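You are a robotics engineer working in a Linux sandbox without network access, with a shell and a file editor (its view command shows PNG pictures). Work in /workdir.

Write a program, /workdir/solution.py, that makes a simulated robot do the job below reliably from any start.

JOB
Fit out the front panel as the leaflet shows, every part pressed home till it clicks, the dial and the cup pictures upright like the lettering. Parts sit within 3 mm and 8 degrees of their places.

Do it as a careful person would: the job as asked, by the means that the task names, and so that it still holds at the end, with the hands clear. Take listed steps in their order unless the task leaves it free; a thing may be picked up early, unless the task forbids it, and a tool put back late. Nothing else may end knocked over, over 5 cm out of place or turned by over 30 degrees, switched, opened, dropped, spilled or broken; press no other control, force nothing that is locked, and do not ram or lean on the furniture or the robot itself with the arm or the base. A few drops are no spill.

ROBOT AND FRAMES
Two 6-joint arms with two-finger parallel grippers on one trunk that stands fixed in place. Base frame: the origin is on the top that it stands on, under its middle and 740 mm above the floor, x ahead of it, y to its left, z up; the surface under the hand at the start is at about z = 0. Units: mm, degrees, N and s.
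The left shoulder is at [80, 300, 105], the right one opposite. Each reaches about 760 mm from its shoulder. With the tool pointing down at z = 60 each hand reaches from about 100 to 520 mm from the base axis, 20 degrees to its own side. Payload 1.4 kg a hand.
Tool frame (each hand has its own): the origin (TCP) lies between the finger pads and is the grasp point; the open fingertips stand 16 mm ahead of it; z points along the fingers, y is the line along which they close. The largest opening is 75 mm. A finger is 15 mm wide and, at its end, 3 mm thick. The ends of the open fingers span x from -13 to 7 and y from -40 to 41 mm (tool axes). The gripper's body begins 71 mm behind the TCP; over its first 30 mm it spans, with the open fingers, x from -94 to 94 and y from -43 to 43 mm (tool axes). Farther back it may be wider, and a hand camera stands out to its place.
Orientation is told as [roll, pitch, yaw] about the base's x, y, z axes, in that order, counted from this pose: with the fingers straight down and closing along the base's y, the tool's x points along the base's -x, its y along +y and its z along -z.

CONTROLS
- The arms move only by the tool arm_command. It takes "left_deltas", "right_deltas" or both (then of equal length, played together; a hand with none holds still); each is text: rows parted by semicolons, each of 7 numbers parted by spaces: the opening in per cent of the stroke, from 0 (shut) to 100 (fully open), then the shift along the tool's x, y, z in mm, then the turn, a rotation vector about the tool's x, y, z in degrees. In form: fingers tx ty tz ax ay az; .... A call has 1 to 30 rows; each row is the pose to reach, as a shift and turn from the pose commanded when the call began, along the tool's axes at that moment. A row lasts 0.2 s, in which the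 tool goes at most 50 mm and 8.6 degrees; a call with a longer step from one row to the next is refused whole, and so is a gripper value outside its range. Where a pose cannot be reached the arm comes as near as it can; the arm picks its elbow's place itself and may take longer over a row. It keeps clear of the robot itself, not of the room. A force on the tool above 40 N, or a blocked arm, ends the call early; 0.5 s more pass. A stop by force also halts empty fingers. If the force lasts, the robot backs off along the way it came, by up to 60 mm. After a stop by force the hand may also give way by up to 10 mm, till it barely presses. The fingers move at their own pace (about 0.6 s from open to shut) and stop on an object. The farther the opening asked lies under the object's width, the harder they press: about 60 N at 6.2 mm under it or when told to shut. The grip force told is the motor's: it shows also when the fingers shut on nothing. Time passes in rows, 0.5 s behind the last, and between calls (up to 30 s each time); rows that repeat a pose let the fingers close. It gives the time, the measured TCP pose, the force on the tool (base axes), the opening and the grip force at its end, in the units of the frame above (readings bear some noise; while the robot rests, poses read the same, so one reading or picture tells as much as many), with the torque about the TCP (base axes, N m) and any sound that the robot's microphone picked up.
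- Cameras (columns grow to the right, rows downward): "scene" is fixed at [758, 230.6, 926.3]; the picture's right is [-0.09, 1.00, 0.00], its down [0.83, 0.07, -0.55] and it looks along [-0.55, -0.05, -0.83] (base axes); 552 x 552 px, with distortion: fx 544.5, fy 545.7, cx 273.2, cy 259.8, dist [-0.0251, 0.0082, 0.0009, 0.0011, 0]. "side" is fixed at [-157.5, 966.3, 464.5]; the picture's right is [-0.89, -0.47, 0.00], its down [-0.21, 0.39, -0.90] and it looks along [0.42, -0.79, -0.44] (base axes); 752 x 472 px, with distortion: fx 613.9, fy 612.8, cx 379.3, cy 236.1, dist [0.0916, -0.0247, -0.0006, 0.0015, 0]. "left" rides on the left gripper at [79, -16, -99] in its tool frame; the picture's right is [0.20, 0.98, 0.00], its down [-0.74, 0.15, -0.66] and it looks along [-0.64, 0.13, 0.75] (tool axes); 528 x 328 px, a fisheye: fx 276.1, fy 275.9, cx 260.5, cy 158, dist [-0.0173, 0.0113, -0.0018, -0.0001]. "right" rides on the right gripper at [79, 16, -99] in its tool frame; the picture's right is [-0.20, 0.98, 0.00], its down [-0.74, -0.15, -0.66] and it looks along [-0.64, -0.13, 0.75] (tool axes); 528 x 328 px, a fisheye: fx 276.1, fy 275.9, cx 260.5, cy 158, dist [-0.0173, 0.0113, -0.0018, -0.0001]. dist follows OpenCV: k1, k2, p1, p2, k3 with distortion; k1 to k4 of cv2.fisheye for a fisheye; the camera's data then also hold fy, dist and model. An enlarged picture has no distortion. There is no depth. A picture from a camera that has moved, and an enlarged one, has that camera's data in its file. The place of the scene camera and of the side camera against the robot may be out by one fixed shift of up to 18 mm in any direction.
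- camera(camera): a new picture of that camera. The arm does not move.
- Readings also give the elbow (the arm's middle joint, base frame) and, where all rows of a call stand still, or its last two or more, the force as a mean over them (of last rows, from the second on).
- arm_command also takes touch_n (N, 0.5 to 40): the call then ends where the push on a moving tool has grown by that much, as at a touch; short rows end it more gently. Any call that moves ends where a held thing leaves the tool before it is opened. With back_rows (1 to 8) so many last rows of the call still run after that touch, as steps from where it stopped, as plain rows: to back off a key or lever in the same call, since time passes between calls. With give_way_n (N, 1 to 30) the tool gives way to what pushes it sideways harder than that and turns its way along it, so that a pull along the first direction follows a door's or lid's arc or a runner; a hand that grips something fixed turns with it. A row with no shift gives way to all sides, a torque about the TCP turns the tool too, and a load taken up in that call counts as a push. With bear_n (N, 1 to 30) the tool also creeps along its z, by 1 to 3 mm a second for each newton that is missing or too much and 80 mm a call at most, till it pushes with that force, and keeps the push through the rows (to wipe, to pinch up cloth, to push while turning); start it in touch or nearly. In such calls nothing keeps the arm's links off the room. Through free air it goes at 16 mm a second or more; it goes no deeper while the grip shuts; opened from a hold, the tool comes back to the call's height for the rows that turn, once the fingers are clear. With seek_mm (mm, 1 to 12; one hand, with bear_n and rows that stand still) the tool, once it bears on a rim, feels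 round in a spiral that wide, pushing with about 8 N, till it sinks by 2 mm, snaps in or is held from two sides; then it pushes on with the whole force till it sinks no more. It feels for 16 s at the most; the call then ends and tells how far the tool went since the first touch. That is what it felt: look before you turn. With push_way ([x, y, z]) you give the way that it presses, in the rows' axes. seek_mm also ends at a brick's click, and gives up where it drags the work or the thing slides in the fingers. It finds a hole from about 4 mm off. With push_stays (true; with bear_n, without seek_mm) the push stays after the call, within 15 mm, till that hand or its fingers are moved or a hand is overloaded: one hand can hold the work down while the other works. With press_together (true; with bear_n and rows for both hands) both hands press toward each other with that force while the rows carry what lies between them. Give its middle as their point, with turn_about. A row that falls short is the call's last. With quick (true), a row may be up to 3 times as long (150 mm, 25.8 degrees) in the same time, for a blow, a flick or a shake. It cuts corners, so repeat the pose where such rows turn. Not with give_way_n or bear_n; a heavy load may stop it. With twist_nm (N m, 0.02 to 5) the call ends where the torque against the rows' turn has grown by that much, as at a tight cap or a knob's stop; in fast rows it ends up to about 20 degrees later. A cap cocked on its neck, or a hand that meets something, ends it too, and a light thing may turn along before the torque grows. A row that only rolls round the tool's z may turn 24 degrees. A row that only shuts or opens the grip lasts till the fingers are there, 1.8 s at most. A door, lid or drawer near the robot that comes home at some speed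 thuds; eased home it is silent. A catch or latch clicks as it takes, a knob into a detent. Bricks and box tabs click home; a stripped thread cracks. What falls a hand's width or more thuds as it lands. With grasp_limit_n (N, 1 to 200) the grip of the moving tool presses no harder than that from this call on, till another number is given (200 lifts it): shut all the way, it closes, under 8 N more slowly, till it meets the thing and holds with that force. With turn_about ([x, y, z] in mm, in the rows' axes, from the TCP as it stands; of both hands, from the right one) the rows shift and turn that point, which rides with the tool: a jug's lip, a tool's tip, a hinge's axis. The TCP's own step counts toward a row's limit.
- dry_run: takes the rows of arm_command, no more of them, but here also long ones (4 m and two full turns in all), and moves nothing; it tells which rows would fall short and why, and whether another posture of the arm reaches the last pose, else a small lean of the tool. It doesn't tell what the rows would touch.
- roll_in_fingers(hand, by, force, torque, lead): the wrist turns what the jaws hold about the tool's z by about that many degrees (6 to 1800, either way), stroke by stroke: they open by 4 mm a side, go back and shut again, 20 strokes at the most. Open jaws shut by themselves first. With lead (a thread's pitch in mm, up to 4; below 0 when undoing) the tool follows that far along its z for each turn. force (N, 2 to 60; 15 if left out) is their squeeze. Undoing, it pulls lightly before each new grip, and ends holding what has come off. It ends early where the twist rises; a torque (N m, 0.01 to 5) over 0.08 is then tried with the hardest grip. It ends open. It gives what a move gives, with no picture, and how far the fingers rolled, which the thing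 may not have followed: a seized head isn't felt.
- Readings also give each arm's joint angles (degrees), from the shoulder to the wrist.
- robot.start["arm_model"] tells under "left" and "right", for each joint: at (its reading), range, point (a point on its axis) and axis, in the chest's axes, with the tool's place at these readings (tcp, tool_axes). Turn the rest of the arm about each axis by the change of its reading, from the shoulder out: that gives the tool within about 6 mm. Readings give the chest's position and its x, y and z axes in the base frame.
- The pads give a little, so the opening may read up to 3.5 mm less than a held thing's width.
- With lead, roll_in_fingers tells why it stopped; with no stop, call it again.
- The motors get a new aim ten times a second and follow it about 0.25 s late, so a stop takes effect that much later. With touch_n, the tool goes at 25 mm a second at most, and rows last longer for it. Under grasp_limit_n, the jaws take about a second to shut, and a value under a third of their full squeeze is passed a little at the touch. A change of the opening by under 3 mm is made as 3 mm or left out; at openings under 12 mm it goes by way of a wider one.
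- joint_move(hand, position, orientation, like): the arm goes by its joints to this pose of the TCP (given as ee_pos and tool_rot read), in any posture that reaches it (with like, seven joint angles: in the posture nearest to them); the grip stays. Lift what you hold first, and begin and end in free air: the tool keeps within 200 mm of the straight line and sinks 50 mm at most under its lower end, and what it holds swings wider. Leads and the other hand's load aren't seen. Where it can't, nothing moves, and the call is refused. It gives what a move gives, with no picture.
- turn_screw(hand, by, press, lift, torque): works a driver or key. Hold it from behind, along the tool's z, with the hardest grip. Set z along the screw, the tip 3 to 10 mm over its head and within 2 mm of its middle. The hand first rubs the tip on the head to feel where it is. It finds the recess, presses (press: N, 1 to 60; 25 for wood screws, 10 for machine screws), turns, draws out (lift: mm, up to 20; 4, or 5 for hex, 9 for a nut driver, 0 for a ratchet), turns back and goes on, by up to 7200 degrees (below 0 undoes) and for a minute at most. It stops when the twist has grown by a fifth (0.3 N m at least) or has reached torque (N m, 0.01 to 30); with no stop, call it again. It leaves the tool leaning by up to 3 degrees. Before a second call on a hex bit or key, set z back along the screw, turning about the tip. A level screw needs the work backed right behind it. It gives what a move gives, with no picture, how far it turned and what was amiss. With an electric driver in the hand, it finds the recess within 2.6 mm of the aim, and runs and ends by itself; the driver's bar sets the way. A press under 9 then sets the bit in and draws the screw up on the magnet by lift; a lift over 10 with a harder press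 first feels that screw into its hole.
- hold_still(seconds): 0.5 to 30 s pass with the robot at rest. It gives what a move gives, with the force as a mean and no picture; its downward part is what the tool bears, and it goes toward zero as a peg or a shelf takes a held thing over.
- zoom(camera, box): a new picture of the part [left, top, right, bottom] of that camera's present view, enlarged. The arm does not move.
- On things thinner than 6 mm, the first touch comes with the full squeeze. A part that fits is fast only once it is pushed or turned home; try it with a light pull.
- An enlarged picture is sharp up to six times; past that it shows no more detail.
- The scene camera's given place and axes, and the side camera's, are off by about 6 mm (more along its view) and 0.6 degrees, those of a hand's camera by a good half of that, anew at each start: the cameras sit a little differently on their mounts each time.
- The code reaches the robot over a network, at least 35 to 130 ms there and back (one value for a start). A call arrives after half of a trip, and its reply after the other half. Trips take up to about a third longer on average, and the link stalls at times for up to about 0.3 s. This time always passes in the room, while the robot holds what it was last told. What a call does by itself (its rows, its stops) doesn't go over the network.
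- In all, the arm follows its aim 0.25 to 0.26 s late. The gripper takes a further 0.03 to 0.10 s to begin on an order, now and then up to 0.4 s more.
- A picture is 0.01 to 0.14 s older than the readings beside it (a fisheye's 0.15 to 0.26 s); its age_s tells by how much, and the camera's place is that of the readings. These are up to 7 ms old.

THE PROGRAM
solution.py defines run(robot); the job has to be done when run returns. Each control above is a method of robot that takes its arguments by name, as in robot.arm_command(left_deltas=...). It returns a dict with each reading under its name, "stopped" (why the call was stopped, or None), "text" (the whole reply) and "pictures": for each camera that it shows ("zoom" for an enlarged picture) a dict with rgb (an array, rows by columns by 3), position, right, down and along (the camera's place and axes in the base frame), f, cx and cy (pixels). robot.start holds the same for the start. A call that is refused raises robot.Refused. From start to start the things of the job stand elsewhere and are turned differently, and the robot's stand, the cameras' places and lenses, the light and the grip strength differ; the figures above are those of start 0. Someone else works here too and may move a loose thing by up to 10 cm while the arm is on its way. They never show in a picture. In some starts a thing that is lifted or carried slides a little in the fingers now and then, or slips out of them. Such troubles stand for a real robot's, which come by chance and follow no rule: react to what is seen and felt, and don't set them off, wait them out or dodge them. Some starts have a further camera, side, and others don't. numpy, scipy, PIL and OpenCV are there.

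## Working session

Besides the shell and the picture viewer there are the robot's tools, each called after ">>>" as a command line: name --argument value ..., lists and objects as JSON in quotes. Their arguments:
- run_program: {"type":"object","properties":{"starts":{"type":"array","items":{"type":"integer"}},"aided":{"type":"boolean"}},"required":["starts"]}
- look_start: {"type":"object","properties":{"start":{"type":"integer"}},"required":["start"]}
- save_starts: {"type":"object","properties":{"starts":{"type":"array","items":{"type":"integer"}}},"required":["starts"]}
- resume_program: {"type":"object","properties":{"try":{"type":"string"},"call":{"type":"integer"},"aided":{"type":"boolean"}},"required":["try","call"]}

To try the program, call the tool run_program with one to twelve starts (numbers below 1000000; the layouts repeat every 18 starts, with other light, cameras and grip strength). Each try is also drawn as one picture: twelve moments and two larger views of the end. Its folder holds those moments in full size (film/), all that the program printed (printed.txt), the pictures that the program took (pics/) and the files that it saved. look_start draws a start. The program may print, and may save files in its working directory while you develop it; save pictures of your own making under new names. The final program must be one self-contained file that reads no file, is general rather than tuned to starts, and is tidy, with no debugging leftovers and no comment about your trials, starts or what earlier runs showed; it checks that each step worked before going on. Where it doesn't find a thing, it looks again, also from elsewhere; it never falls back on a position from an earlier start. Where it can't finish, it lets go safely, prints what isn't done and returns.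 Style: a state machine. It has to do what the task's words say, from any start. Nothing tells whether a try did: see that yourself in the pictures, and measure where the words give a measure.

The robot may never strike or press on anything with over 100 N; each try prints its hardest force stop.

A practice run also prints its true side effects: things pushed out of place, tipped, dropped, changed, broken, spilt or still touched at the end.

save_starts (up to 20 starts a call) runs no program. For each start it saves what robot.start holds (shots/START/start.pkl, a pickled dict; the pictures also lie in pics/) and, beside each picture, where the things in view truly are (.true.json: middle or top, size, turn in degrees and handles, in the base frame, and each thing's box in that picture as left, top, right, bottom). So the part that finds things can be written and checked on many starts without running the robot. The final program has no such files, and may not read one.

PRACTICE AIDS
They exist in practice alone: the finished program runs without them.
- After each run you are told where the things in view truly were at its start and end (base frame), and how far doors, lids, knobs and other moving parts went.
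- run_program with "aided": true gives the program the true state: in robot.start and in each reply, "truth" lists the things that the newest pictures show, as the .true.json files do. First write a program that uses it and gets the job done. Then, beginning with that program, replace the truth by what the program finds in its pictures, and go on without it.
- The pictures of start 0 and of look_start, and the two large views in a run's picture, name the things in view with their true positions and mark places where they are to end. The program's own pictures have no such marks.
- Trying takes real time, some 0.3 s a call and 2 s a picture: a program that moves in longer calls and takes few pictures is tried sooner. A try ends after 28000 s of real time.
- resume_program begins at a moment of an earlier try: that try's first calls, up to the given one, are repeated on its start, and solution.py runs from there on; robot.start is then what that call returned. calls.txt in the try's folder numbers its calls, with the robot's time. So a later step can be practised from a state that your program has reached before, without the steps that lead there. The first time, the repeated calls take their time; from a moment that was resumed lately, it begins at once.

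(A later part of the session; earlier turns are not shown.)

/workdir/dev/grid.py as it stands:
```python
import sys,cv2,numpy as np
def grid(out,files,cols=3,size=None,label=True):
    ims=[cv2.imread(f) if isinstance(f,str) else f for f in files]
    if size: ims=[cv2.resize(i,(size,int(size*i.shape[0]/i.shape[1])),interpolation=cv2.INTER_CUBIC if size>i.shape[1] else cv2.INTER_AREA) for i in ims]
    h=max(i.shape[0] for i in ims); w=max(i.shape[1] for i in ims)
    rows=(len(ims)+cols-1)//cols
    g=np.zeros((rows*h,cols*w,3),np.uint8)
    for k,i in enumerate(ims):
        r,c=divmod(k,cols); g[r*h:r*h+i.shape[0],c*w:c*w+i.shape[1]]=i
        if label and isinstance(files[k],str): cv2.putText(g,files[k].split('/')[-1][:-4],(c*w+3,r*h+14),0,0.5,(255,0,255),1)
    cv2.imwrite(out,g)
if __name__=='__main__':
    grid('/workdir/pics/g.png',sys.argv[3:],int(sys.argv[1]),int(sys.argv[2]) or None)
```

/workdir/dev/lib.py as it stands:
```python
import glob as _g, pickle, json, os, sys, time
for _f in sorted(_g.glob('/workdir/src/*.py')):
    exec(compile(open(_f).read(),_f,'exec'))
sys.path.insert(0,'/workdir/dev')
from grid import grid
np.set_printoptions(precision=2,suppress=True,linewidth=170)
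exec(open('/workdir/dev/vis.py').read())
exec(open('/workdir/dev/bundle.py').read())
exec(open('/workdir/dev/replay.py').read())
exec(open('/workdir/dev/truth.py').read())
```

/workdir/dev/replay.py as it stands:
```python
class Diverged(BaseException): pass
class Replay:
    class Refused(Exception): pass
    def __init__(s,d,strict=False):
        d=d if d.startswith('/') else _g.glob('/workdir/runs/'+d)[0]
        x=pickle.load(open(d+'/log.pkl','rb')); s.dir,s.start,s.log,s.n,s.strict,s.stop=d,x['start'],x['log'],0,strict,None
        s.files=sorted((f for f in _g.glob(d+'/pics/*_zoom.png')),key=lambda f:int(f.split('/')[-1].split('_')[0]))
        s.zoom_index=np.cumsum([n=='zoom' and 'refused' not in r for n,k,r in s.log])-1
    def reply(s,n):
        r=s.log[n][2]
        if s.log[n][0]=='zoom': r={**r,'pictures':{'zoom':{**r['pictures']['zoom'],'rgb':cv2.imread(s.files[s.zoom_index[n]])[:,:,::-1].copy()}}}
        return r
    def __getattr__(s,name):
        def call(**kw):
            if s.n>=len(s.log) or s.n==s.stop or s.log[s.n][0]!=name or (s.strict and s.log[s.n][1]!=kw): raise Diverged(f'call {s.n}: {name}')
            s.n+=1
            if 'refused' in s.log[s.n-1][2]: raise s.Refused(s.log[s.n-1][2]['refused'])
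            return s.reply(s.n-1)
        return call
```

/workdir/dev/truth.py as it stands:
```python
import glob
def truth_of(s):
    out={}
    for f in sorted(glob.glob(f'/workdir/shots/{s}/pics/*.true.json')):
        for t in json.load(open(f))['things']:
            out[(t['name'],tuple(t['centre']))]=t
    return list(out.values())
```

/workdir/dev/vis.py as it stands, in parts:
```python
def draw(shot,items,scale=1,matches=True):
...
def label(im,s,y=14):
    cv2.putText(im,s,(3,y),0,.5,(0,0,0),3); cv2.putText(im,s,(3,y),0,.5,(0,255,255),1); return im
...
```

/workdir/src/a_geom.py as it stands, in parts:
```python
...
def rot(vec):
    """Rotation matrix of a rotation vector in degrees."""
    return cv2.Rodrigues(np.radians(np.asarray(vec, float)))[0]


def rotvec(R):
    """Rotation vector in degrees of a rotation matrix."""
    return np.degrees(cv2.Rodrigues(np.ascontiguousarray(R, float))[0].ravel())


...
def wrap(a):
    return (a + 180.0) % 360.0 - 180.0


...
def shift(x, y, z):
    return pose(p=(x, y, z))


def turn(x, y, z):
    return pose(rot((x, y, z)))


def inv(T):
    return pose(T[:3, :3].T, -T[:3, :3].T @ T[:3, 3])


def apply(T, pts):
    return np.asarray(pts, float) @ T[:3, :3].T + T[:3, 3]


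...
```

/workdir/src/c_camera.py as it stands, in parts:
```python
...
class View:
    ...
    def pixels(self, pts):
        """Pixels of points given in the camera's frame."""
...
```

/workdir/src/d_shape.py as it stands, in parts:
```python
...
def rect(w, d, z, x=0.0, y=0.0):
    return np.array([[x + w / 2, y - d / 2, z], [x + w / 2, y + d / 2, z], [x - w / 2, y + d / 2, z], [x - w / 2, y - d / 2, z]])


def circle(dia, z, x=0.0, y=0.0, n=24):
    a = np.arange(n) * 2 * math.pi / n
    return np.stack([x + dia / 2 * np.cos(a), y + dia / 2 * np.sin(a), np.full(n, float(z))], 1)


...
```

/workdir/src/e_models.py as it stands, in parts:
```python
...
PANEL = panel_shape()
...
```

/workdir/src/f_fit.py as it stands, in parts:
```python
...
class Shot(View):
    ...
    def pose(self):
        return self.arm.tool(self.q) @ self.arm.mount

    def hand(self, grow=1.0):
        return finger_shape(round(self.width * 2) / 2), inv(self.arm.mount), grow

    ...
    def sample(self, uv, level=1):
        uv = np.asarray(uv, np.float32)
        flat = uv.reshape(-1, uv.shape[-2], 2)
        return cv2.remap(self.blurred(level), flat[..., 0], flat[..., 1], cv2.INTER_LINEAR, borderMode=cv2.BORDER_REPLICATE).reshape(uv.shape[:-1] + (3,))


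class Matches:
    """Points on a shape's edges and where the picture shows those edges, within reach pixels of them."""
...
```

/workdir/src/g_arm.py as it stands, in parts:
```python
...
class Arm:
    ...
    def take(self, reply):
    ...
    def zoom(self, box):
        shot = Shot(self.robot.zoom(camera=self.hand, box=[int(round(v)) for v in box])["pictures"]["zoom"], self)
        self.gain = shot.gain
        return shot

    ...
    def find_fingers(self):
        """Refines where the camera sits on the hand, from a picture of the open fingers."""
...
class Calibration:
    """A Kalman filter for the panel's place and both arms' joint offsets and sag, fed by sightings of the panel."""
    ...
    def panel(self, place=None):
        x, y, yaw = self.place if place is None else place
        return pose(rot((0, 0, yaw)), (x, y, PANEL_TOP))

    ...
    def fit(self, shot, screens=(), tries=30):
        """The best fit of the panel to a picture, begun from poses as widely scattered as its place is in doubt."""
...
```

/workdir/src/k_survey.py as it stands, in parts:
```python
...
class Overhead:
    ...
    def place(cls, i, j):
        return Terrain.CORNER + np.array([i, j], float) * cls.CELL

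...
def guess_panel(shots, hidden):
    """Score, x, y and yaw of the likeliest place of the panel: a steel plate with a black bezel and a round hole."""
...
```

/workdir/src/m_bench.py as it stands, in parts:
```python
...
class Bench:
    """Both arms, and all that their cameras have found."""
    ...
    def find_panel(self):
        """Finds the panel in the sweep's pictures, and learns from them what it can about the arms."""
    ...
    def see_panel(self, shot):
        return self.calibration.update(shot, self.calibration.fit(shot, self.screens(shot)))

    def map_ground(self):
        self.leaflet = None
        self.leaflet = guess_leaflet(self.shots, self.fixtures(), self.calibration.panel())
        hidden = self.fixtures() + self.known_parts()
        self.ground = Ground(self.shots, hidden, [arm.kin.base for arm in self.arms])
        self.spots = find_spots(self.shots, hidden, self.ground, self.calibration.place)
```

>>> run_program --starts '[8,10,11,12,13,14,15,16,17]' --aided true

```text
start 8: the program ran to its end; ended at 160 s after 101 calls; force stops 0; side effects: none; picture: runs/014_start8/film.png
truly, at the start (base frame, mm): front panel middle [202.0, -222.0, 27.0], turned -84.0 degrees; white button cap middle [364.0, 67.0, 9.0], turned 53.0 degrees; yellow button cap middle [447.0, -273.0, 9.0], turned 124.0 degrees; green button cap middle [443.0, -114.0, 17.0], turned 92.0 degrees; blue button cap middle [365.0, -213.0, 17.0], turned -16.0 degrees; red button cap middle [314.0, 85.0, 9.0], turned -2.0 degrees; panel gauge middle [232.0, -578.0, 18.0], turned -167.0 degrees; green pilot lens middle [335.0, -582.0, 8.0], turned -39.0 degrees; orange pilot lens middle [429.0, -437.0, 8.0], turned -58.0 degrees;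 mains rocker middle [359.0, -475.0, 21.0], turned 40.0 degrees; walnut knob middle [38.0, 84.0, 14.0], turned -165.0 degrees; walnut knob middle [-18.0, -423.0, 14.0], turned 137.0 degrees; kitting board middle [355.0, -405.0, 15.0], turned -90.0 degrees; leaflet middle [578.0, -278.0, 133.0], turned -91.0 degrees; kitting board middle [394.0, -114.0, 4.0], turned -89.0 degrees
truly, at the end (base frame, mm): front panel middle [202.0, -222.0, 27.0], turned -84.0 degrees; white button cap middle [364.0, 67.0, 9.0], turned 53.0 degrees; yellow button cap middle [447.0, -273.0, 9.0], turned 124.0 degrees; green button cap middle [443.0, -114.0, 17.0], turned 92.0 degrees; blue button cap middle [365.0, -213.0, 17.0], turned -16.0 degrees; red button cap middle [314.0, 85.0, 9.0], turned -2.0 degrees; panel gauge middle [232.0, -578.0, 18.0], turned -167.0 degrees; green pilot lens middle [335.0, -582.0, 8.0], turned -39.0 degrees; orange pilot lens middle [429.0, -437.0, 8.0], turned -58.0 degrees; mains rocker middle [359.0, -475.0, 21.0], turned 40.0 degrees; walnut knob middle [38.0, 84.0, 14.0], turned -165.0 degrees; walnut knob middle [-18.0, -423.0, 14.0], turned 137.0 degrees; kitting board middle [394.0, -114.0, 4.0], turned -89.0 degrees
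walnut knob no free way
spot white no free way
True 11
calls 101 real 171 cpu 22 began 15:12

start 10: the program ran to its end; ended at 163 s after 105 calls; force stops 0; side effects: none; picture: runs/014_start10/film.png
truly, at the start (base frame, mm): front panel middle [234.0, -10.0, 27.0], turned -88.0 degrees; white button cap middle [306.0, 236.0, 10.0], turned 107.0 degrees; yellow button cap middle [359.0, 61.0, 17.0], turned 74.0 degrees; green button cap middle [474.0, 58.0, 9.0], turned 125.0 degrees; blue button cap middle [116.0, 171.0, 9.0], turned -177.0 degrees; red button cap middle [220.0, 302.0, 9.0], turned -165.0 degrees; panel gauge middle [439.0, -203.0, 23.0], turned -136.0 degrees; green pilot lens middle [472.0, -1.0, 8.0], turned 124.0 degrees; orange pilot lens middle [442.0, -69.0, 8.0], turned 44.0 degrees; mains rocker middle [335.0, -312.0, 13.0], turned 97.0 degrees; walnut knob middle [409.0, 331.0, 14.0], turned 166.0 degrees; walnut knob middle [231.0, -309.0, 14.0], turned 90.0 degrees; kitting board middle [377.0, 147.0, 4.0], turned -88.0 degrees; kitting board middle [380.0, -126.0, 15.0], turned -90.0 degrees; leaflet middle [622.0, 85.0, 133.0], turned -90.0 degrees; parts bin middle [640.0, -530.0, 30.0], turned -90.0 degrees
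truly, at the end (base frame, mm): front panel middle [234.0, -10.0, 27.0], turned -88.0 degrees; white button cap middle [306.0, 236.0, 10.0], turned 107.0 degrees; yellow button cap middle [359.0, 61.0, 17.0], turned 74.0 degrees; green button cap middle [474.0, 58.0, 9.0], turned 125.0 degrees; blue button cap middle [116.0, 171.0, 9.0], turned -177.0 degrees; red button cap middle [220.0, 302.0, 9.0], turned -165.0 degrees; panel gauge middle [439.0, -203.0, 23.0], turned -136.0 degrees; green pilot lens middle [472.0, -1.0, 8.0], turned 124.0 degrees; orange pilot lens middle [442.0, -69.0, 8.0], turned 44.0 degrees; mains rocker middle [335.0, -312.0, 13.0], turned 97.0 degrees; walnut knob middle [409.0, 331.0, 14.0], turned 166.0 degrees; walnut knob middle [231.0, -309.0, 14.0], turned 90.0 degrees; kitting board middle [377.0, 147.0, 4.0], turned -88.0 degrees; leaflet middle [622.0, 85.0, 133.0], turned -90.0 degrees; kitting board middle [380.0, -126.0, 15.0], turned -90.0 degrees
True 11
calls 105 real 184 cpu 23 began 15:00

start 11: the program ran to its end; ended at 162 s after 103 calls; force stops 0; side effects: none; picture: runs/014_start11/film.png
truly, at the start (base frame, mm): front panel middle [215.0, -18.0, 27.0], turned -94.0 degrees; white button cap middle [384.0, 400.0, 9.0], turned -51.0 degrees; yellow button cap middle [378.0, 40.0, 17.0], turned -38.0 degrees; green button cap middle [287.0, 304.0, 9.0], turned 93.0 degrees; blue button cap middle [111.0, 115.0, 9.0], turned 26.0 degrees; red button cap middle [435.0, 125.0, 17.0], turned 7.0 degrees; panel gauge middle [449.0, -218.0, 24.0], turned -70.0 degrees; green pilot lens middle [198.0, -321.0, 8.0], turned -105.0 degrees; orange pilot lens middle [315.0, -279.0,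 8.0], turned -98.0 degrees; mains rocker middle [414.0, -99.0, 21.0], turned -147.0 degrees; walnut knob middle [161.0, 322.0, 14.0], turned -154.0 degrees; walnut knob middle [265.0, -419.0, 14.0], turned -118.0 degrees; kitting board middle [403.0, 155.0, 4.0], turned -90.0 degrees; kitting board middle [388.0, -119.0, 15.0], turned -88.0 degrees; leaflet middle [613.0, 64.0, 133.0], turned -81.0 degrees; brass union nut middle [584.0, -530.0, 12.0], turned -15.0 degrees
truly, at the end (base frame, mm): front panel middle [215.0, -18.0, 27.0], turned -94.0 degrees; white button cap middle [384.0, 400.0, 9.0], turned -51.0 degrees; yellow button cap middle [378.0, 40.0, 17.0], turned -38.0 degrees; green button cap middle [287.0, 304.0, 9.0], turned 93.0 degrees; blue button cap middle [111.0, 115.0, 9.0], turned 26.0 degrees; red button cap middle [435.0, 125.0, 17.0], turned 7.0 degrees; panel gauge middle [449.0, -218.0, 24.0], turned -70.0 degrees; green pilot lens middle [198.0, -321.0, 8.0], turned -105.0 degrees; orange pilot lens middle [315.0, -279.0, 8.0], turned -98.0 degrees; mains rocker middle [414.0, -99.0, 21.0], turned -147.0 degrees; walnut knob middle [161.0, 322.0, 14.0], turned -154.0 degrees; walnut knob middle [265.0, -419.0, 14.0], turned -118.0 degrees; kitting board middle [403.0, 155.0, 4.0], turned -90.0 degrees; leaflet middle [613.0, 64.0, 133.0], turned -81.0 degrees; kitting board middle [388.0, -119.0, 15.0], turned -88.0 degrees
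spot white no free way
True 11
calls 103 real 187 cpu 25 began 15:01

start 12: the program ran to its end; ended at 163 s after 105 calls; force stops 0; side effects: none; picture: runs/014_start12/film.png
truly, at the start (base frame, mm): front panel middle [246.0, 2.0, 27.0], turned 84.0 degrees; white button cap middle [236.0, 375.0, 9.0], turned 35.0 degrees; yellow button cap middle [468.0, 346.0, 9.0], turned -34.0 degrees; green button cap middle [484.0, 2.0, 9.0], turned -77.0 degrees; blue button cap middle [401.0, 322.0, 9.0], turned 24.0 degrees; red button cap middle [422.0, 115.0, 17.0], turned 106.0 degrees; panel gauge middle [381.0, -367.0, 18.0], turned -110.0 degrees; green pilot lens middle [402.0, -214.0, 16.0], turned 125.0 degrees; orange pilot lens middle [472.0, -184.0, 11.0], turned 38.0 degrees; mains rocker middle [318.0, -268.0, 13.0], turned -16.0 degrees; walnut knob middle [178.0, 316.0, 14.0], turned 1.0 degrees; walnut knob middle [144.0, -415.0, 14.0], turned -53.0 degrees; kitting board middle [412.0, -159.0, 15.0], turned -90.0 degrees; kitting board middle [395.0, 120.0, 4.0], turned -91.0 degrees; brass union nut middle [584.0, -497.0, 12.0], turned -91.0 degrees; brass union nut middle [584.0, -530.0, 12.0], turned -15.0 degrees
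truly, at the end (base frame, mm): front panel middle [246.0, 2.0, 27.0], turned 84.0 degrees; white button cap middle [236.0, 375.0, 9.0], turned 35.0 degrees; yellow button cap middle [468.0, 346.0, 9.0], turned -34.0 degrees; green button cap middle [484.0, 2.0, 9.0], turned -77.0 degrees; blue button cap middle [401.0, 322.0, 9.0], turned 24.0 degrees; red button cap middle [422.0, 115.0, 17.0], turned 106.0 degrees; panel gauge middle [381.0, -367.0, 18.0], turned -110.0 degrees; green pilot lens middle [402.0, -214.0, 16.0], turned 125.0 degrees; orange pilot lens middle [472.0, -184.0, 11.0], turned 38.0 degrees; mains rocker middle [318.0, -268.0, 13.0], turned -16.0 degrees; walnut knob middle [178.0, 316.0, 14.0], turned 1.0 degrees; walnut knob middle [144.0, -415.0, 14.0], turned -53.0 degrees; kitting board middle [395.0, 120.0, 4.0], turned -91.0 degrees; leaflet middle [631.0, 46.0, 133.0], turned -92.0 degrees
True 11
calls 105 real 197 cpu 30 began 14:46

start 13: the program ran to its end; ended at 161 s after 107 calls; force stops 0; side effects: none; picture: runs/014_start13/film.png
truly, at the start (base frame, mm): front panel middle [238.0, 109.0, 27.0], turned -81.0 degrees; white button cap middle [293.0, 401.0, 9.0], turned -13.0 degrees; yellow button cap middle [467.0, 249.0, 12.0], turned -18.0 degrees; green button cap middle [513.0, 103.0, 9.0], turned 70.0 degrees; blue button cap middle [246.0, 383.0, 9.0], turned 112.0 degrees; red button cap middle [358.0, 253.0, 17.0], turned -24.0 degrees; panel gauge middle [441.0, -106.0, 26.0], turned -33.0 degrees; green pilot lens middle [209.0, -158.0, 8.0], turned -91.0 degrees; orange pilot lens middle [165.0, -198.0, 8.0], turned -143.0 degrees; mains rocker middle [496.0, 4.0, 13.0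], turned -66.0 degrees; walnut knob middle [368.0, 482.0, 14.0], turned 47.0 degrees; walnut knob middle [357.0, -196.0, 14.0], turned -156.0 degrees; kitting board middle [405.0, 255.0, 4.0], turned -90.0 degrees; brass union nut middle [584.0, -397.0, 12.0], turned -91.0 degrees; brass union nut middle [584.0, -430.0, 12.0], turned -15.0 degrees; brass union nut middle [621.0, -397.0, 12.0], turned 162.0 degrees
truly, at the end (base frame, mm): front panel middle [238.0, 109.0, 27.0], turned -81.0 degrees; white button cap middle [293.0, 401.0, 9.0], turned -13.0 degrees; yellow button cap middle [467.0, 249.0, 12.0], turned -18.0 degrees; green button cap middle [513.0, 103.0, 9.0], turned 70.0 degrees; blue button cap middle [246.0, 383.0, 9.0], turned 112.0 degrees; red button cap middle [358.0, 253.0, 17.0], turned -24.0 degrees; panel gauge middle [441.0, -106.0, 26.0], turned -33.0 degrees; green pilot lens middle [209.0, -158.0, 8.0], turned -91.0 degrees; orange pilot lens middle [165.0, -198.0, 8.0], turned -143.0 degrees; mains rocker middle [500.0, -73.0, 13.0], turned -52.0 degrees; walnut knob middle [368.0, 482.0, 14.0], turned 47.0 degrees; walnut knob middle [357.0, -196.0, 14.0], turned -156.0 degrees; kitting board middle [405.0, 255.0, 4.0], turned -90.0 degrees; kitting board middle [401.0, -13.0, 15.0], turned -91.0 degrees; leaflet middle [643.0, 50.0, 133.0], turned -91.0 degrees
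True 11
calls 107 real 178 cpu 22 began 14:47

start 14: the program ran to its end; ended at 159 s after 106 calls; force stops 0; side effects: none; picture: runs/014_start14/film.png
truly, at the start (base frame, mm): front panel middle [217.0, -26.0, 27.0], turned -84.0 degrees; white button cap middle [501.0, 164.0, 9.0], turned -25.0 degrees; yellow button cap middle [270.0, 258.0, 9.0], turned 171.0 degrees; green button cap middle [438.0, 219.0, 17.0], turned 20.0 degrees; blue button cap middle [394.0, 163.0, 17.0], turned -66.0 degrees; red button cap middle [374.0, 275.0, 17.0], turned 85.0 degrees; panel gauge middle [366.0, -133.0, 26.0], turned 159.0 degrees; green pilot lens middle [479.0, -214.0, 8.0], turned -6.0 degrees; orange pilot lens middle [502.0, -140.0, 8.0], turned 29.0 degrees; mains rocker middle [500.0, -287.0, 13.0], turned -50.0 degrees; walnut knob middle [211.0, 325.0, 14.0], turned -163.0 degrees; walnut knob middle [197.0, -372.0, 14.0], turned 109.0 degrees; kitting board middle [405.0, 155.0, 4.0], turned -90.0 degrees; kitting board middle [381.0, -124.0, 15.0], turned -82.0 degrees; brass union nut middle [584.0, -563.0, 12.0], turned 131.0 degrees; parts bin middle [640.0, -530.0, 30.0], turned -90.0 degrees
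truly, at the end (base frame, mm): front panel middle [217.0, -26.0, 27.0], turned -84.0 degrees; white button cap middle [501.0, 164.0, 9.0], turned -25.0 degrees; yellow button cap middle [270.0, 258.0, 9.0], turned 171.0 degrees; green button cap middle [438.0, 219.0, 17.0], turned 20.0 degrees; blue button cap middle [394.0, 163.0, 17.0], turned -66.0 degrees; red button cap middle [374.0, 275.0, 17.0], turned 85.0 degrees; panel gauge middle [366.0, -133.0, 26.0], turned 159.0 degrees; green pilot lens middle [479.0, -214.0, 8.0], turned -6.0 degrees; orange pilot lens middle [502.0, -140.0, 8.0], turned 29.0 degrees; mains rocker middle [500.0, -287.0, 13.0], turned -50.0 degrees; walnut knob middle [211.0, 325.0, 14.0], turned -163.0 degrees; walnut knob middle [197.0, -372.0, 14.0], turned 109.0 degrees; kitting board middle [405.0, 155.0, 4.0], turned -90.0 degrees; kitting board middle [381.0, -124.0, 15.0], turned -82.0 degrees; leaflet middle [631.0, -4.0, 133.0], turned -91.0 degrees
True 11
calls 106 real 180 cpu 23 began 14:58

start 15: the program ran to its end; ended at 175 s after 106 calls; force stops 0; side effects: none; picture: runs/014_start15/film.png
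truly, at the start (base frame, mm): front panel middle [230.0, -231.0, 27.0], turned -93.0 degrees; white button cap middle [569.0, 36.0, 9.0], turned -17.0 degrees; yellow button cap middle [407.0, -200.0, 9.0], turned -153.0 degrees; green button cap middle [325.0, 187.0, 9.0], turned 131.0 degrees; blue button cap middle [423.0, -129.0, 17.0], turned -8.0 degrees; red button cap middle [196.0, 90.0, 9.0], turned 163.0 degrees; panel gauge middle [427.0, -485.0, 26.0], turned 69.0 degrees; green pilot lens middle [261.0, -505.0, 8.0], turned -160.0 degrees; orange pilot lens middle [338.0, -321.0, 16.0], turned 3.0 degrees; mains rocker middle [396.0, -58.0, 21.0], turned -165.0 degrees; walnut knob middle [97.0, 73.0, 14.0], turned -117.0 degrees; walnut knob middle [143.0, -545.0, 14.0], turned 135.0 degrees; kitting board middle [410.0, -385.0, 15.0], turned -68.0 degrees; leaflet middle [637.0, -240.0, 133.0], turned -88.0 degrees; kitting board middle [405.0, -45.0, 4.0], turned -90.0 degrees
truly, at the end (base frame, mm): front panel middle [230.0, -231.0, 27.0], turned -93.0 degrees; white button cap middle [569.0, 36.0, 9.0], turned -17.0 degrees; yellow button cap middle [407.0, -200.0, 9.0], turned -153.0 degrees; green button cap middle [325.0, 187.0, 9.0], turned 131.0 degrees; blue button cap middle [423.0, -129.0, 17.0], turned -8.0 degrees; red button cap middle [196.0, 90.0, 9.0], turned 163.0 degrees; panel gauge middle [427.0, -485.0, 26.0], turned 69.0 degrees; green pilot lens middle [261.0, -505.0, 8.0], turned -160.0 degrees; orange pilot lens middle [338.0, -321.0, 16.0], turned 3.0 degrees; mains rocker middle [396.0, -58.0, 21.0], turned -165.0 degrees; walnut knob middle [97.0, 73.0, 14.0], turned -117.0 degrees; walnut knob middle [167.0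, -605.0, 14.0], turned 140.0 degrees; kitting board middle [410.0, -385.0, 15.0], turned -68.0 degrees; kitting board middle [405.0, -45.0, 4.0], turned -90.0 degrees; leaflet middle [637.0, -240.0, 133.0], turned -88.0 degrees
walnut knob no free way
True 11
calls 106 real 193 cpu 23 began 15:00

start 16: the program ran to its end; ended at 151 s after 105 calls; force stops 0; side effects: none; picture: runs/014_start16/film.png
truly, at the start (base frame, mm): front panel middle [192.0, 117.0, 27.0], turned -93.0 degrees; white button cap middle [320.0, 345.0, 15.0], turned -127.0 degrees; yellow button cap middle [445.0, 194.0, 17.0], turned -112.0 degrees; green button cap middle [213.0, 415.0, 9.0], turned 8.0 degrees; blue button cap middle [314.0, 11.0, 9.0], turned -82.0 degrees; red button cap middle [375.0, 101.0, 17.0], turned -3.0 degrees; panel gauge middle [255.0, -197.0, 18.0], turned -151.0 degrees; green pilot lens middle [346.0, 301.0, 16.0], turned -74.0 degrees; orange pilot lens middle [357.0, -14.0, 16.0], turned -178.0 degrees; mains rocker middle [112.0, -144.0, 13.0], turned 144.0 degrees; walnut knob middle [290.0, 424.0, 14.0], turned 3.0 degrees; walnut knob middle [359.0, -267.0, 14.0], turned -156.0 degrees; kitting board middle [391.0, 226.0, 4.0], turned -79.0 degrees; brass union nut middle [584.0, -397.0, 12.0], turned -91.0 degrees; brass union nut middle [584.0, -430.0, 12.0], turned -15.0 degrees; kitting board middle [406.0, -59.0, 15.0], turned -85.0 degrees
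truly, at the end (base frame, mm): front panel middle [192.0, 117.0, 27.0], turned -93.0 degrees; white button cap middle [320.0, 345.0, 15.0], turned -127.0 degrees; yellow button cap middle [445.0, 194.0, 17.0], turned -112.0 degrees; green button cap middle [213.0, 415.0, 9.0], turned 8.0 degrees; blue button cap middle [314.0, 11.0, 9.0], turned -82.0 degrees; red button cap middle [375.0, 101.0, 17.0], turned -3.0 degrees; panel gauge middle [255.0, -197.0, 18.0], turned -151.0 degrees; green pilot lens middle [346.0, 301.0, 16.0], turned -74.0 degrees; orange pilot lens middle [357.0, -14.0, 16.0], turned -178.0 degrees; mains rocker middle [112.0, -144.0, 13.0], turned 144.0 degrees; walnut knob middle [290.0, 424.0, 14.0], turned 3.0 degrees; walnut knob middle [359.0, -267.0, 14.0], turned -156.0 degrees; kitting board middle [391.0, 226.0, 4.0], turned -79.0 degrees; leaflet middle [580.0, 31.0, 133.0], turned -90.0 degrees; kitting board middle [406.0, -59.0, 15.0], turned -85.0 degrees
True 11
calls 105 real 172 cpu 21 began 14:46

start 17: the program ran to its end; ended at 157 s after 105 calls; force stops 0; side effects: none; picture: runs/014_start17/film.png
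truly, at the start (base frame, mm): front panel middle [201.0, 34.0, 27.0], turned -98.0 degrees; white button cap middle [513.0, 379.0, 9.0], turned -97.0 degrees; yellow button cap middle [427.0, 200.0, 17.0], turned 161.0 degrees; green button cap middle [323.0, -2.0, 9.0], turned 167.0 degrees; blue button cap middle [234.0, 332.0, 9.0], turned 176.0 degrees; red button cap middle [488.0, 59.0, 9.0], turned -139.0 degrees; panel gauge middle [539.0, -205.0, 18.0], turned -176.0 degrees; green pilot lens middle [202.0, -233.0, 8.0], turned -78.0 degrees; orange pilot lens middle [464.0, -60.0, 12.0], turned 3.0 degrees; mains rocker middle [400.0, -221.0, 21.0], turned -11.0 degrees; walnut knob middle [230.0, 404.0, 14.0], turned -6.0 degrees; walnut knob middle [248.0, -349.0, 14.0], turned -118.0 degrees; kitting board middle [428.0, 216.0, 4.0], turned -93.0 degrees; kitting board middle [405.0, -105.0, 15.0], turned -90.0 degrees; brass union nut middle [584.0, -447.0, 12.0], turned -91.0 degrees; brass union nut middle [584.0, -480.0, 12.0], turned -15.0 degrees
truly, at the end (base frame, mm): front panel middle [201.0, 34.0, 27.0], turned -98.0 degrees; white button cap middle [513.0, 379.0, 9.0], turned -97.0 degrees; yellow button cap middle [403.0, 147.0, 17.0], turned 165.0 degrees; green button cap middle [323.0, -2.0, 9.0], turned 167.0 degrees; blue button cap middle [234.0, 332.0, 9.0], turned 176.0 degrees; red button cap middle [488.0, 59.0, 9.0], turned -139.0 degrees; panel gauge middle [539.0, -205.0, 18.0], turned -176.0 degrees; green pilot lens middle [202.0, -233.0, 8.0], turned -78.0 degrees; orange pilot lens middle [464.0, -60.0, 12.0], turned 3.0 degrees; mains rocker middle [400.0, -221.0, 21.0], turned -11.0 degrees; walnut knob middle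 [230.0, 404.0, 14.0], turned -6.0 degrees; walnut knob middle [248.0, -349.0, 14.0], turned -118.0 degrees; kitting board middle [428.0, 216.0, 4.0], turned -93.0 degrees; leaflet middle [626.0, 76.0, 133.0], turned -92.0 degrees; kitting board middle [405.0, -105.0, 15.0], turned -90.0 degrees
True 11
calls 105 real 166 cpu 22 began 14:44
```

```bash
cd /workdir
mkdir -p cache && cat > dev/data.py <<'EOF'
exec(open('/workdir/dev/lib.py').read())
DIRS={s:('012' if s in (7,9) else '013' if s<7 else '014')+f'_start{s}' for s in range(18)}
COL=dict(yellow=(0,255,255),green=(0,255,0),blue=(255,80,0),red=(0,0,255),orange=(0,140,255),brown=(30,60,120),white=(255,255,255),dark=(255,0,255))
def load(s,fresh=False):
    """bench with sweep shots, calibrated; looks=[(shot,name,point)]; truth"""
    robot=Replay(DIRS[s]); b=Bench(robot); x=pickle.load(open(robot.dir+'/looks.pkl','rb')); idx={n:(name,p) for n,name,p in x['looks']}
    cf=f'/workdir/cache/cal{s}.pkl'; c=pickle.load(open(cf,'rb')) if os.path.exists(cf) and not fresh else None
    looks,cal=[],[]
    for n,(name,kw,r) in enumerate(robot.log):
        if name=='zoom':
            a=b.arms[kw['camera']=='right']; robot.n=n
            if kw['box']==[130,68,390,328] and len(b.shots)==0:
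                if c is None: a.find_fingers()
            elif len(b.shots)<24: b.shots.append(a.zoom(kw['box']))
            elif n in idx: looks.append((a.zoom(kw['box']),*idx[n]))
            else: cal.append(a.zoom(kw['box']))
        elif 'refused' not in r:
            for a in b.arms: a.take(r)
    if c is None:
        ok=b.find_panel(); p0=b.calibration.place.copy(); oks=[b.see_panel(x) for x in cal]
        c=dict(mounts=[a.mount for a in b.arms],errors=[a.errors for a in b.arms],place=b.calibration.place,cov=b.calibration.cov,ok=ok,oks=oks,p0=p0); pickle.dump(c,open(cf,'wb'))
    for a,m,e in zip(b.arms,c['mounts'],c['errors']): a.mount,a.errors=m,e
    b.calibration=Calibration(b.arms,*c['place']); b.calibration.cov=c['cov']; b.c=c; b.cal_shots=cal
    return b,looks,x['truth']
def show_ground(ground,spots,leaf,truth):
    h=ground.heights[::2,::2]; im=np.dstack([np.where(h>20,80,h*20),ground.mat*70+np.where(h>20,0,h*20),np.where(h>20,60+h*.45,h*20)]).astype(np.uint8)[::-1,::-1].copy()
    P=lambda p:(int((800-p[1])/2),int((900-p[0])/2))
    if leaf is not None: cv2.polylines(im,[np.array([P(p) for p in apply(leaf,rect(420,193,0,0,96))])],True,(255,255,0),1)
    for t in truth:
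        if 'leaf' in t['name'] or 'board' in t['name']: cv2.polylines(im,[np.array([P(p) for p in apply(pose(rot((0,0,t['yaw'])),t['centre']),rect(*t['size'][:2],0))])],True,(0,0,255),1)
        else: cv2.drawMarker(im,P(t['centre']),(0,0,0),cv2.MARKER_CROSS,14,2)
    for s in spots: cv2.circle(im,P(s.point),int(3+s.strength*14),COL[s.cue],2)
    return im
def pmap(f,xs):
    import multiprocessing as mp
    cv2.setNumThreads(1)
    with mp.get_context('fork').Pool(2) as p: return p.map(f,list(xs),1)
EOF
cat > /tmp/m.py <<'EOF'
exec(open('/workdir/dev/data.py').read())
def one(s):
    b,looks,truth=load(s,True); b.map_ground(); T={t['name']:t for t in truth if np.hypot(*t['centre'][:2])<900}
    p=T['front panel']; tp=np.array([*p['centre'][:2],p['yaw']]); e=b.calibration.place-tp; e[2]=wrap(e[2]); e0=b.c['p0']-tp; e0[2]=wrap(e0[2])
    l=T.get('leaflet'); le=None
    if l and b.leaflet is not None:
        D=inv(pose(rot((0,0,l['yaw'])),[*l['centre'][:2],0])@shift(0,-96.5,0))@b.leaflet; le=np.array([D[0,3],D[1,3],rotvec(D[:3,:3])[2]])
    sh=[x for x,n,p in looks if n=='leaflet']; im=np.zeros((250,350,3),np.uint8)
    if sh and b.leaflet is not None:
        P=inv(sh[0].pose)@b.leaflet@turn(63,0,0); u,v=np.meshgrid(np.linspace(-215,215,350),np.linspace(300,-5,250))
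        im=np.clip(sh[0].sample(sh[0].pixels(apply(P,np.dstack([u,v,0*u])))),0,255).astype(np.uint8)[:,:,::-1].copy()
    return f"{s} {b.c['ok']} {sum(b.c['oks'])}/8 before {e0} after {e} leaflet {le} spots {len(b.spots)}",label(im,str(s)),label(show_ground(b.ground,b.spots,b.leaflet,truth),str(s))
r=pmap(one,range(18)); print('\n'.join(x[0] for x in r)); grid('/workdir/pics/g.png',[x[1] for x in r],5); grid('/workdir/pics/h.png',[x[2][100:520,50:750] for x in r[:9]],3,600); grid('/workdir/pics/i.png',[x[2][100:520,50:750] for x in r[9:]],3,600)
EOF
OMP_NUM_THREADS=1 python3 /tmp/m.py
```

```text
0 True 8/8 before [-6.55  1.18  0.03] after [-6.12  1.49  0.2 ] leaflet [-2.85 -9.47 -0.3 ] spots 92
1 True 8/8 before [-12.36  -4.03  -1.03] after [-11.96  -3.23  -0.68] leaflet [  7.28 -13.03  -0.68] spots 93
2 True 8/8 before [18.64 -4.56 -1.01] after [19.67 -3.46 -0.92] leaflet [ 7.   17.5  -0.92] spots 98
3 True 8/8 before [ 5.55 -0.52 -0.58] after [ 6.64 -1.06 -0.66] leaflet [ 5.76  6.88 -1.66] spots 84
4 True 7/8 before [ 23.03  -1.95 179.97] after [  17.84    1.95 -179.27] leaflet [-2.52  9.53  1.23] spots 104
5 True 8/8 before [-0.31 -0.3   0.31] after [ 1.25 -0.1   0.32] leaflet [-2.    0.5  -0.18] spots 100
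6 True 8/8 before [ 1.41 -0.08 -1.2 ] after [ 1.85 -0.17 -1.13] leaflet [ 2.68  0.53 -1.13] spots 74
7 True 8/8 before [-6.01 -3.85 -1.15] after [-5.55 -2.71 -0.82] leaflet [ 5.85 -1.62 -0.32] spots 78
8 True 8/8 before [9.91 5.11 2.05] after [10.2   4.96  1.97] leaflet [-13.51  11.25   1.47] spots 91
9 True 7/8 before [-8.14  0.28  0.  ] after [-7.18 -0.03 -0.16] leaflet [ 1.7  -9.51  0.34] spots 93
10 True 8/8 before [-10.5    2.43   0.5 ] after [-9.61  2.25  0.5 ] leaflet [-4.  -8.5  1. ] spots 77
11 True 8/8 before [3.92 4.29 1.6 ] after [5.22 3.71 1.54] leaflet [-16.01   1.84   0.54] spots 92
12 True 7/8 before [ -6.38  -8.57 179.13] after [ -4.06  -5.96 179.53] leaflet [ 4.56 -5.4   0.03] spots 107
13 True 8/8 before [-3.84 -1.1  -0.22] after [-3.41 -0.74 -0.08] leaflet [ 2.78 -5.47  0.92] spots 86
14 True 8/8 before [-4.64  1.23  1.19] after [-3.44  0.68  1.22] leaflet [-3.22 -5.57  0.72] spots 81
15 True 8/8 before [-5.13  0.33 -0.2 ] after [-4.03 -1.19 -0.65] leaflet [-0.63 -7.54 -1.15] spots 86
16 True 8/8 before [ 7.05 -1.13  1.48] after [ 9.91 -1.59  1.27] leaflet [-2.    9.5   1.27] spots 90
17 True 8/8 before [5.22 8.79 2.31] after [6.91 9.39 2.48] leaflet [-21.74   2.68   2.48] spots 93
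```

View /workdir/pics/g.png

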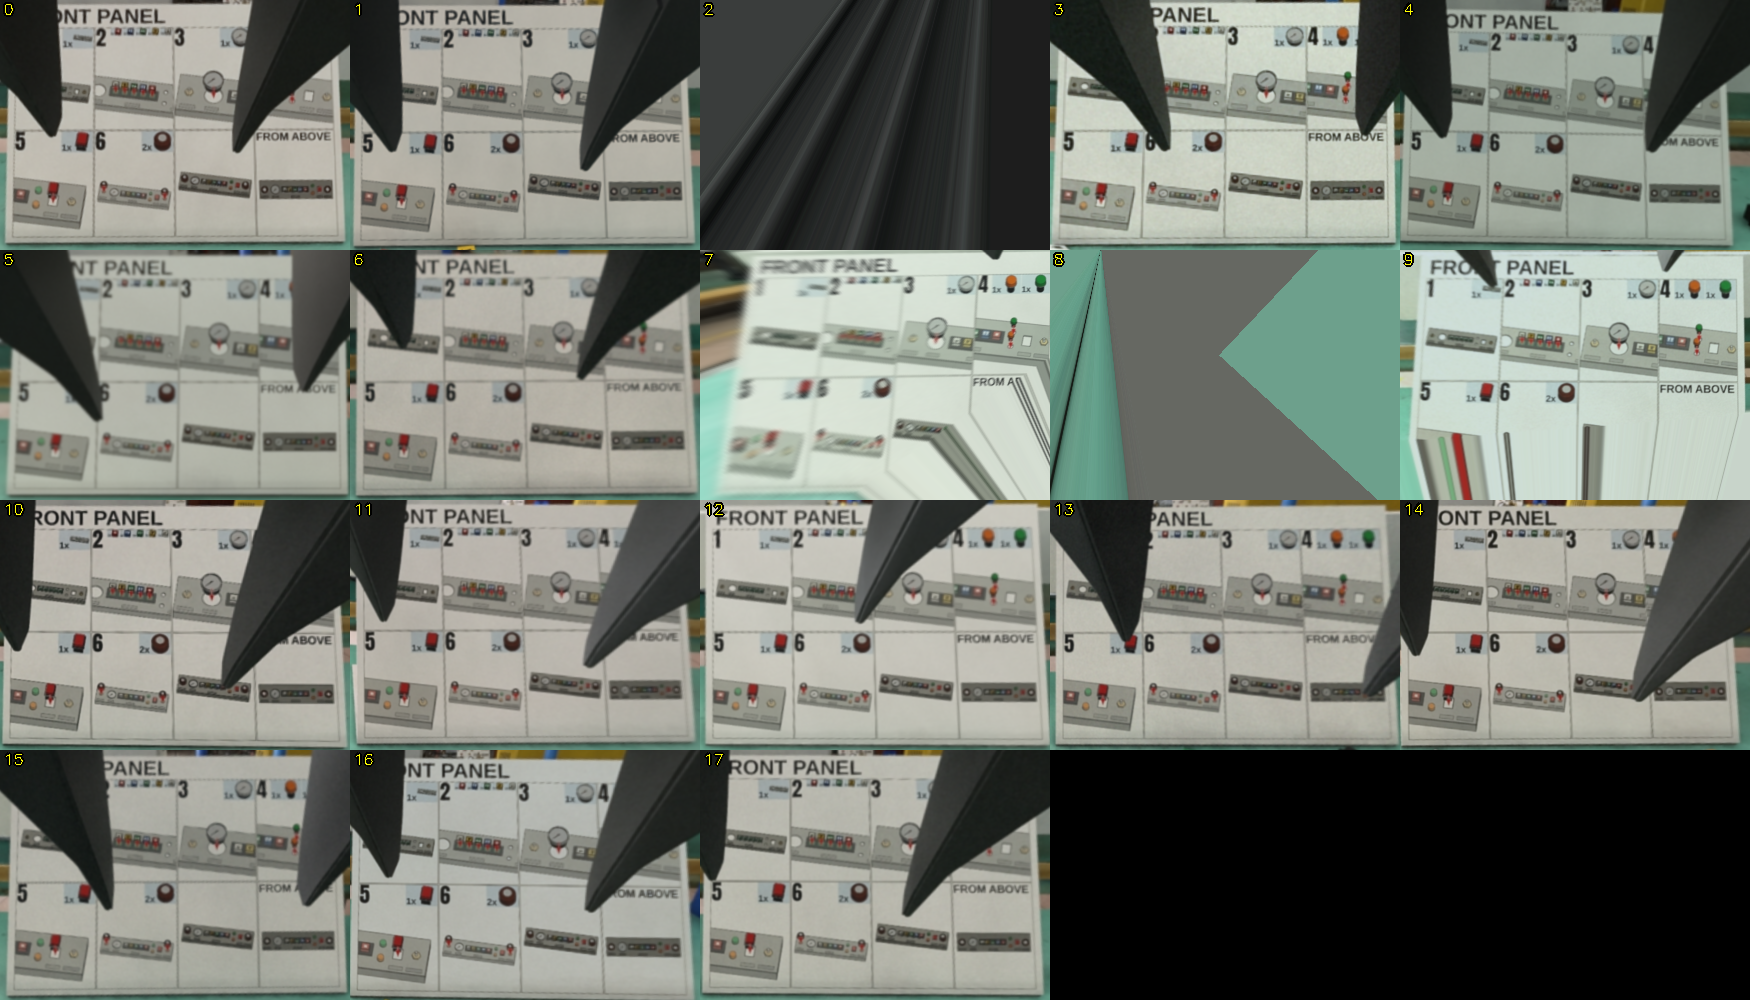

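```bash
cd /workdir && cat > /tmp/m.py <<'EOF'
exec(open('/workdir/dev/data.py').read())
for s in (2,8):
    r=Replay(DIRS[s]); print(s,len(r.files),r.zoom_index[-1]+1,[f.split('/')[-1][:3] for f in r.files[-4:]],[n for n,k,x in r.log[-4:]])
ims=[]
for s in (4,12):
    b,looks,truth=load(s)
    for a in b.arms: a.errors=np.concatenate([np.zeros(6),a.SAG])
    g=guess_panel(b.shots,[(b.stand,np.eye(4))]); print(np.array(g),[t for t in truth if t['name']=='front panel'][0]['centre'])
    for flip in (0,180):
        c=Calibration(b.arms,g[1],g[2],g[3]+flip)
        def share(shot):
            T = inv(shot.pose) @ c.panel()
            return np.sum(250 / np.linalg.norm(apply(T, Matches(shot, PANEL, T, 3, 6.0, [shot.hand()]).pts), axis=1))
        for sh in sorted(b.shots,key=share,reverse=True)[:3]:
            f=c.fit(sh,tries=12); print(flip,round(f.support,2),f.count); ims.append(draw(sh,[(PANEL,f.T)]))
grid('/workdir/pics/g.png',ims,6,300)
EOF
OMP_NUM_THREADS=1 python3 /tmp/m.py
```

```text
2 49 49 ['122', '124', '126', '128'] ['arm_command', 'zoom', 'arm_command', 'zoom']
8 47 47 ['115', '117', '119', '123'] ['zoom', 'arm_command', 'arm_command', 'zoom']
[  1.76 257.   101.   272.  ] [255.0, 90.0, 27.0]
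0 0.98 503
0 0.68 531
0 0.65 600
180 0.8 498
180 0.77 534
180 0.76 610
[  2.24 233.     9.    80.  ] [246.0, 2.0, 27.0]
0 0.84 620
0 0.55 575
0 0.64 523
180 0.68 620
180 0.68 567
180 0.79 497
```

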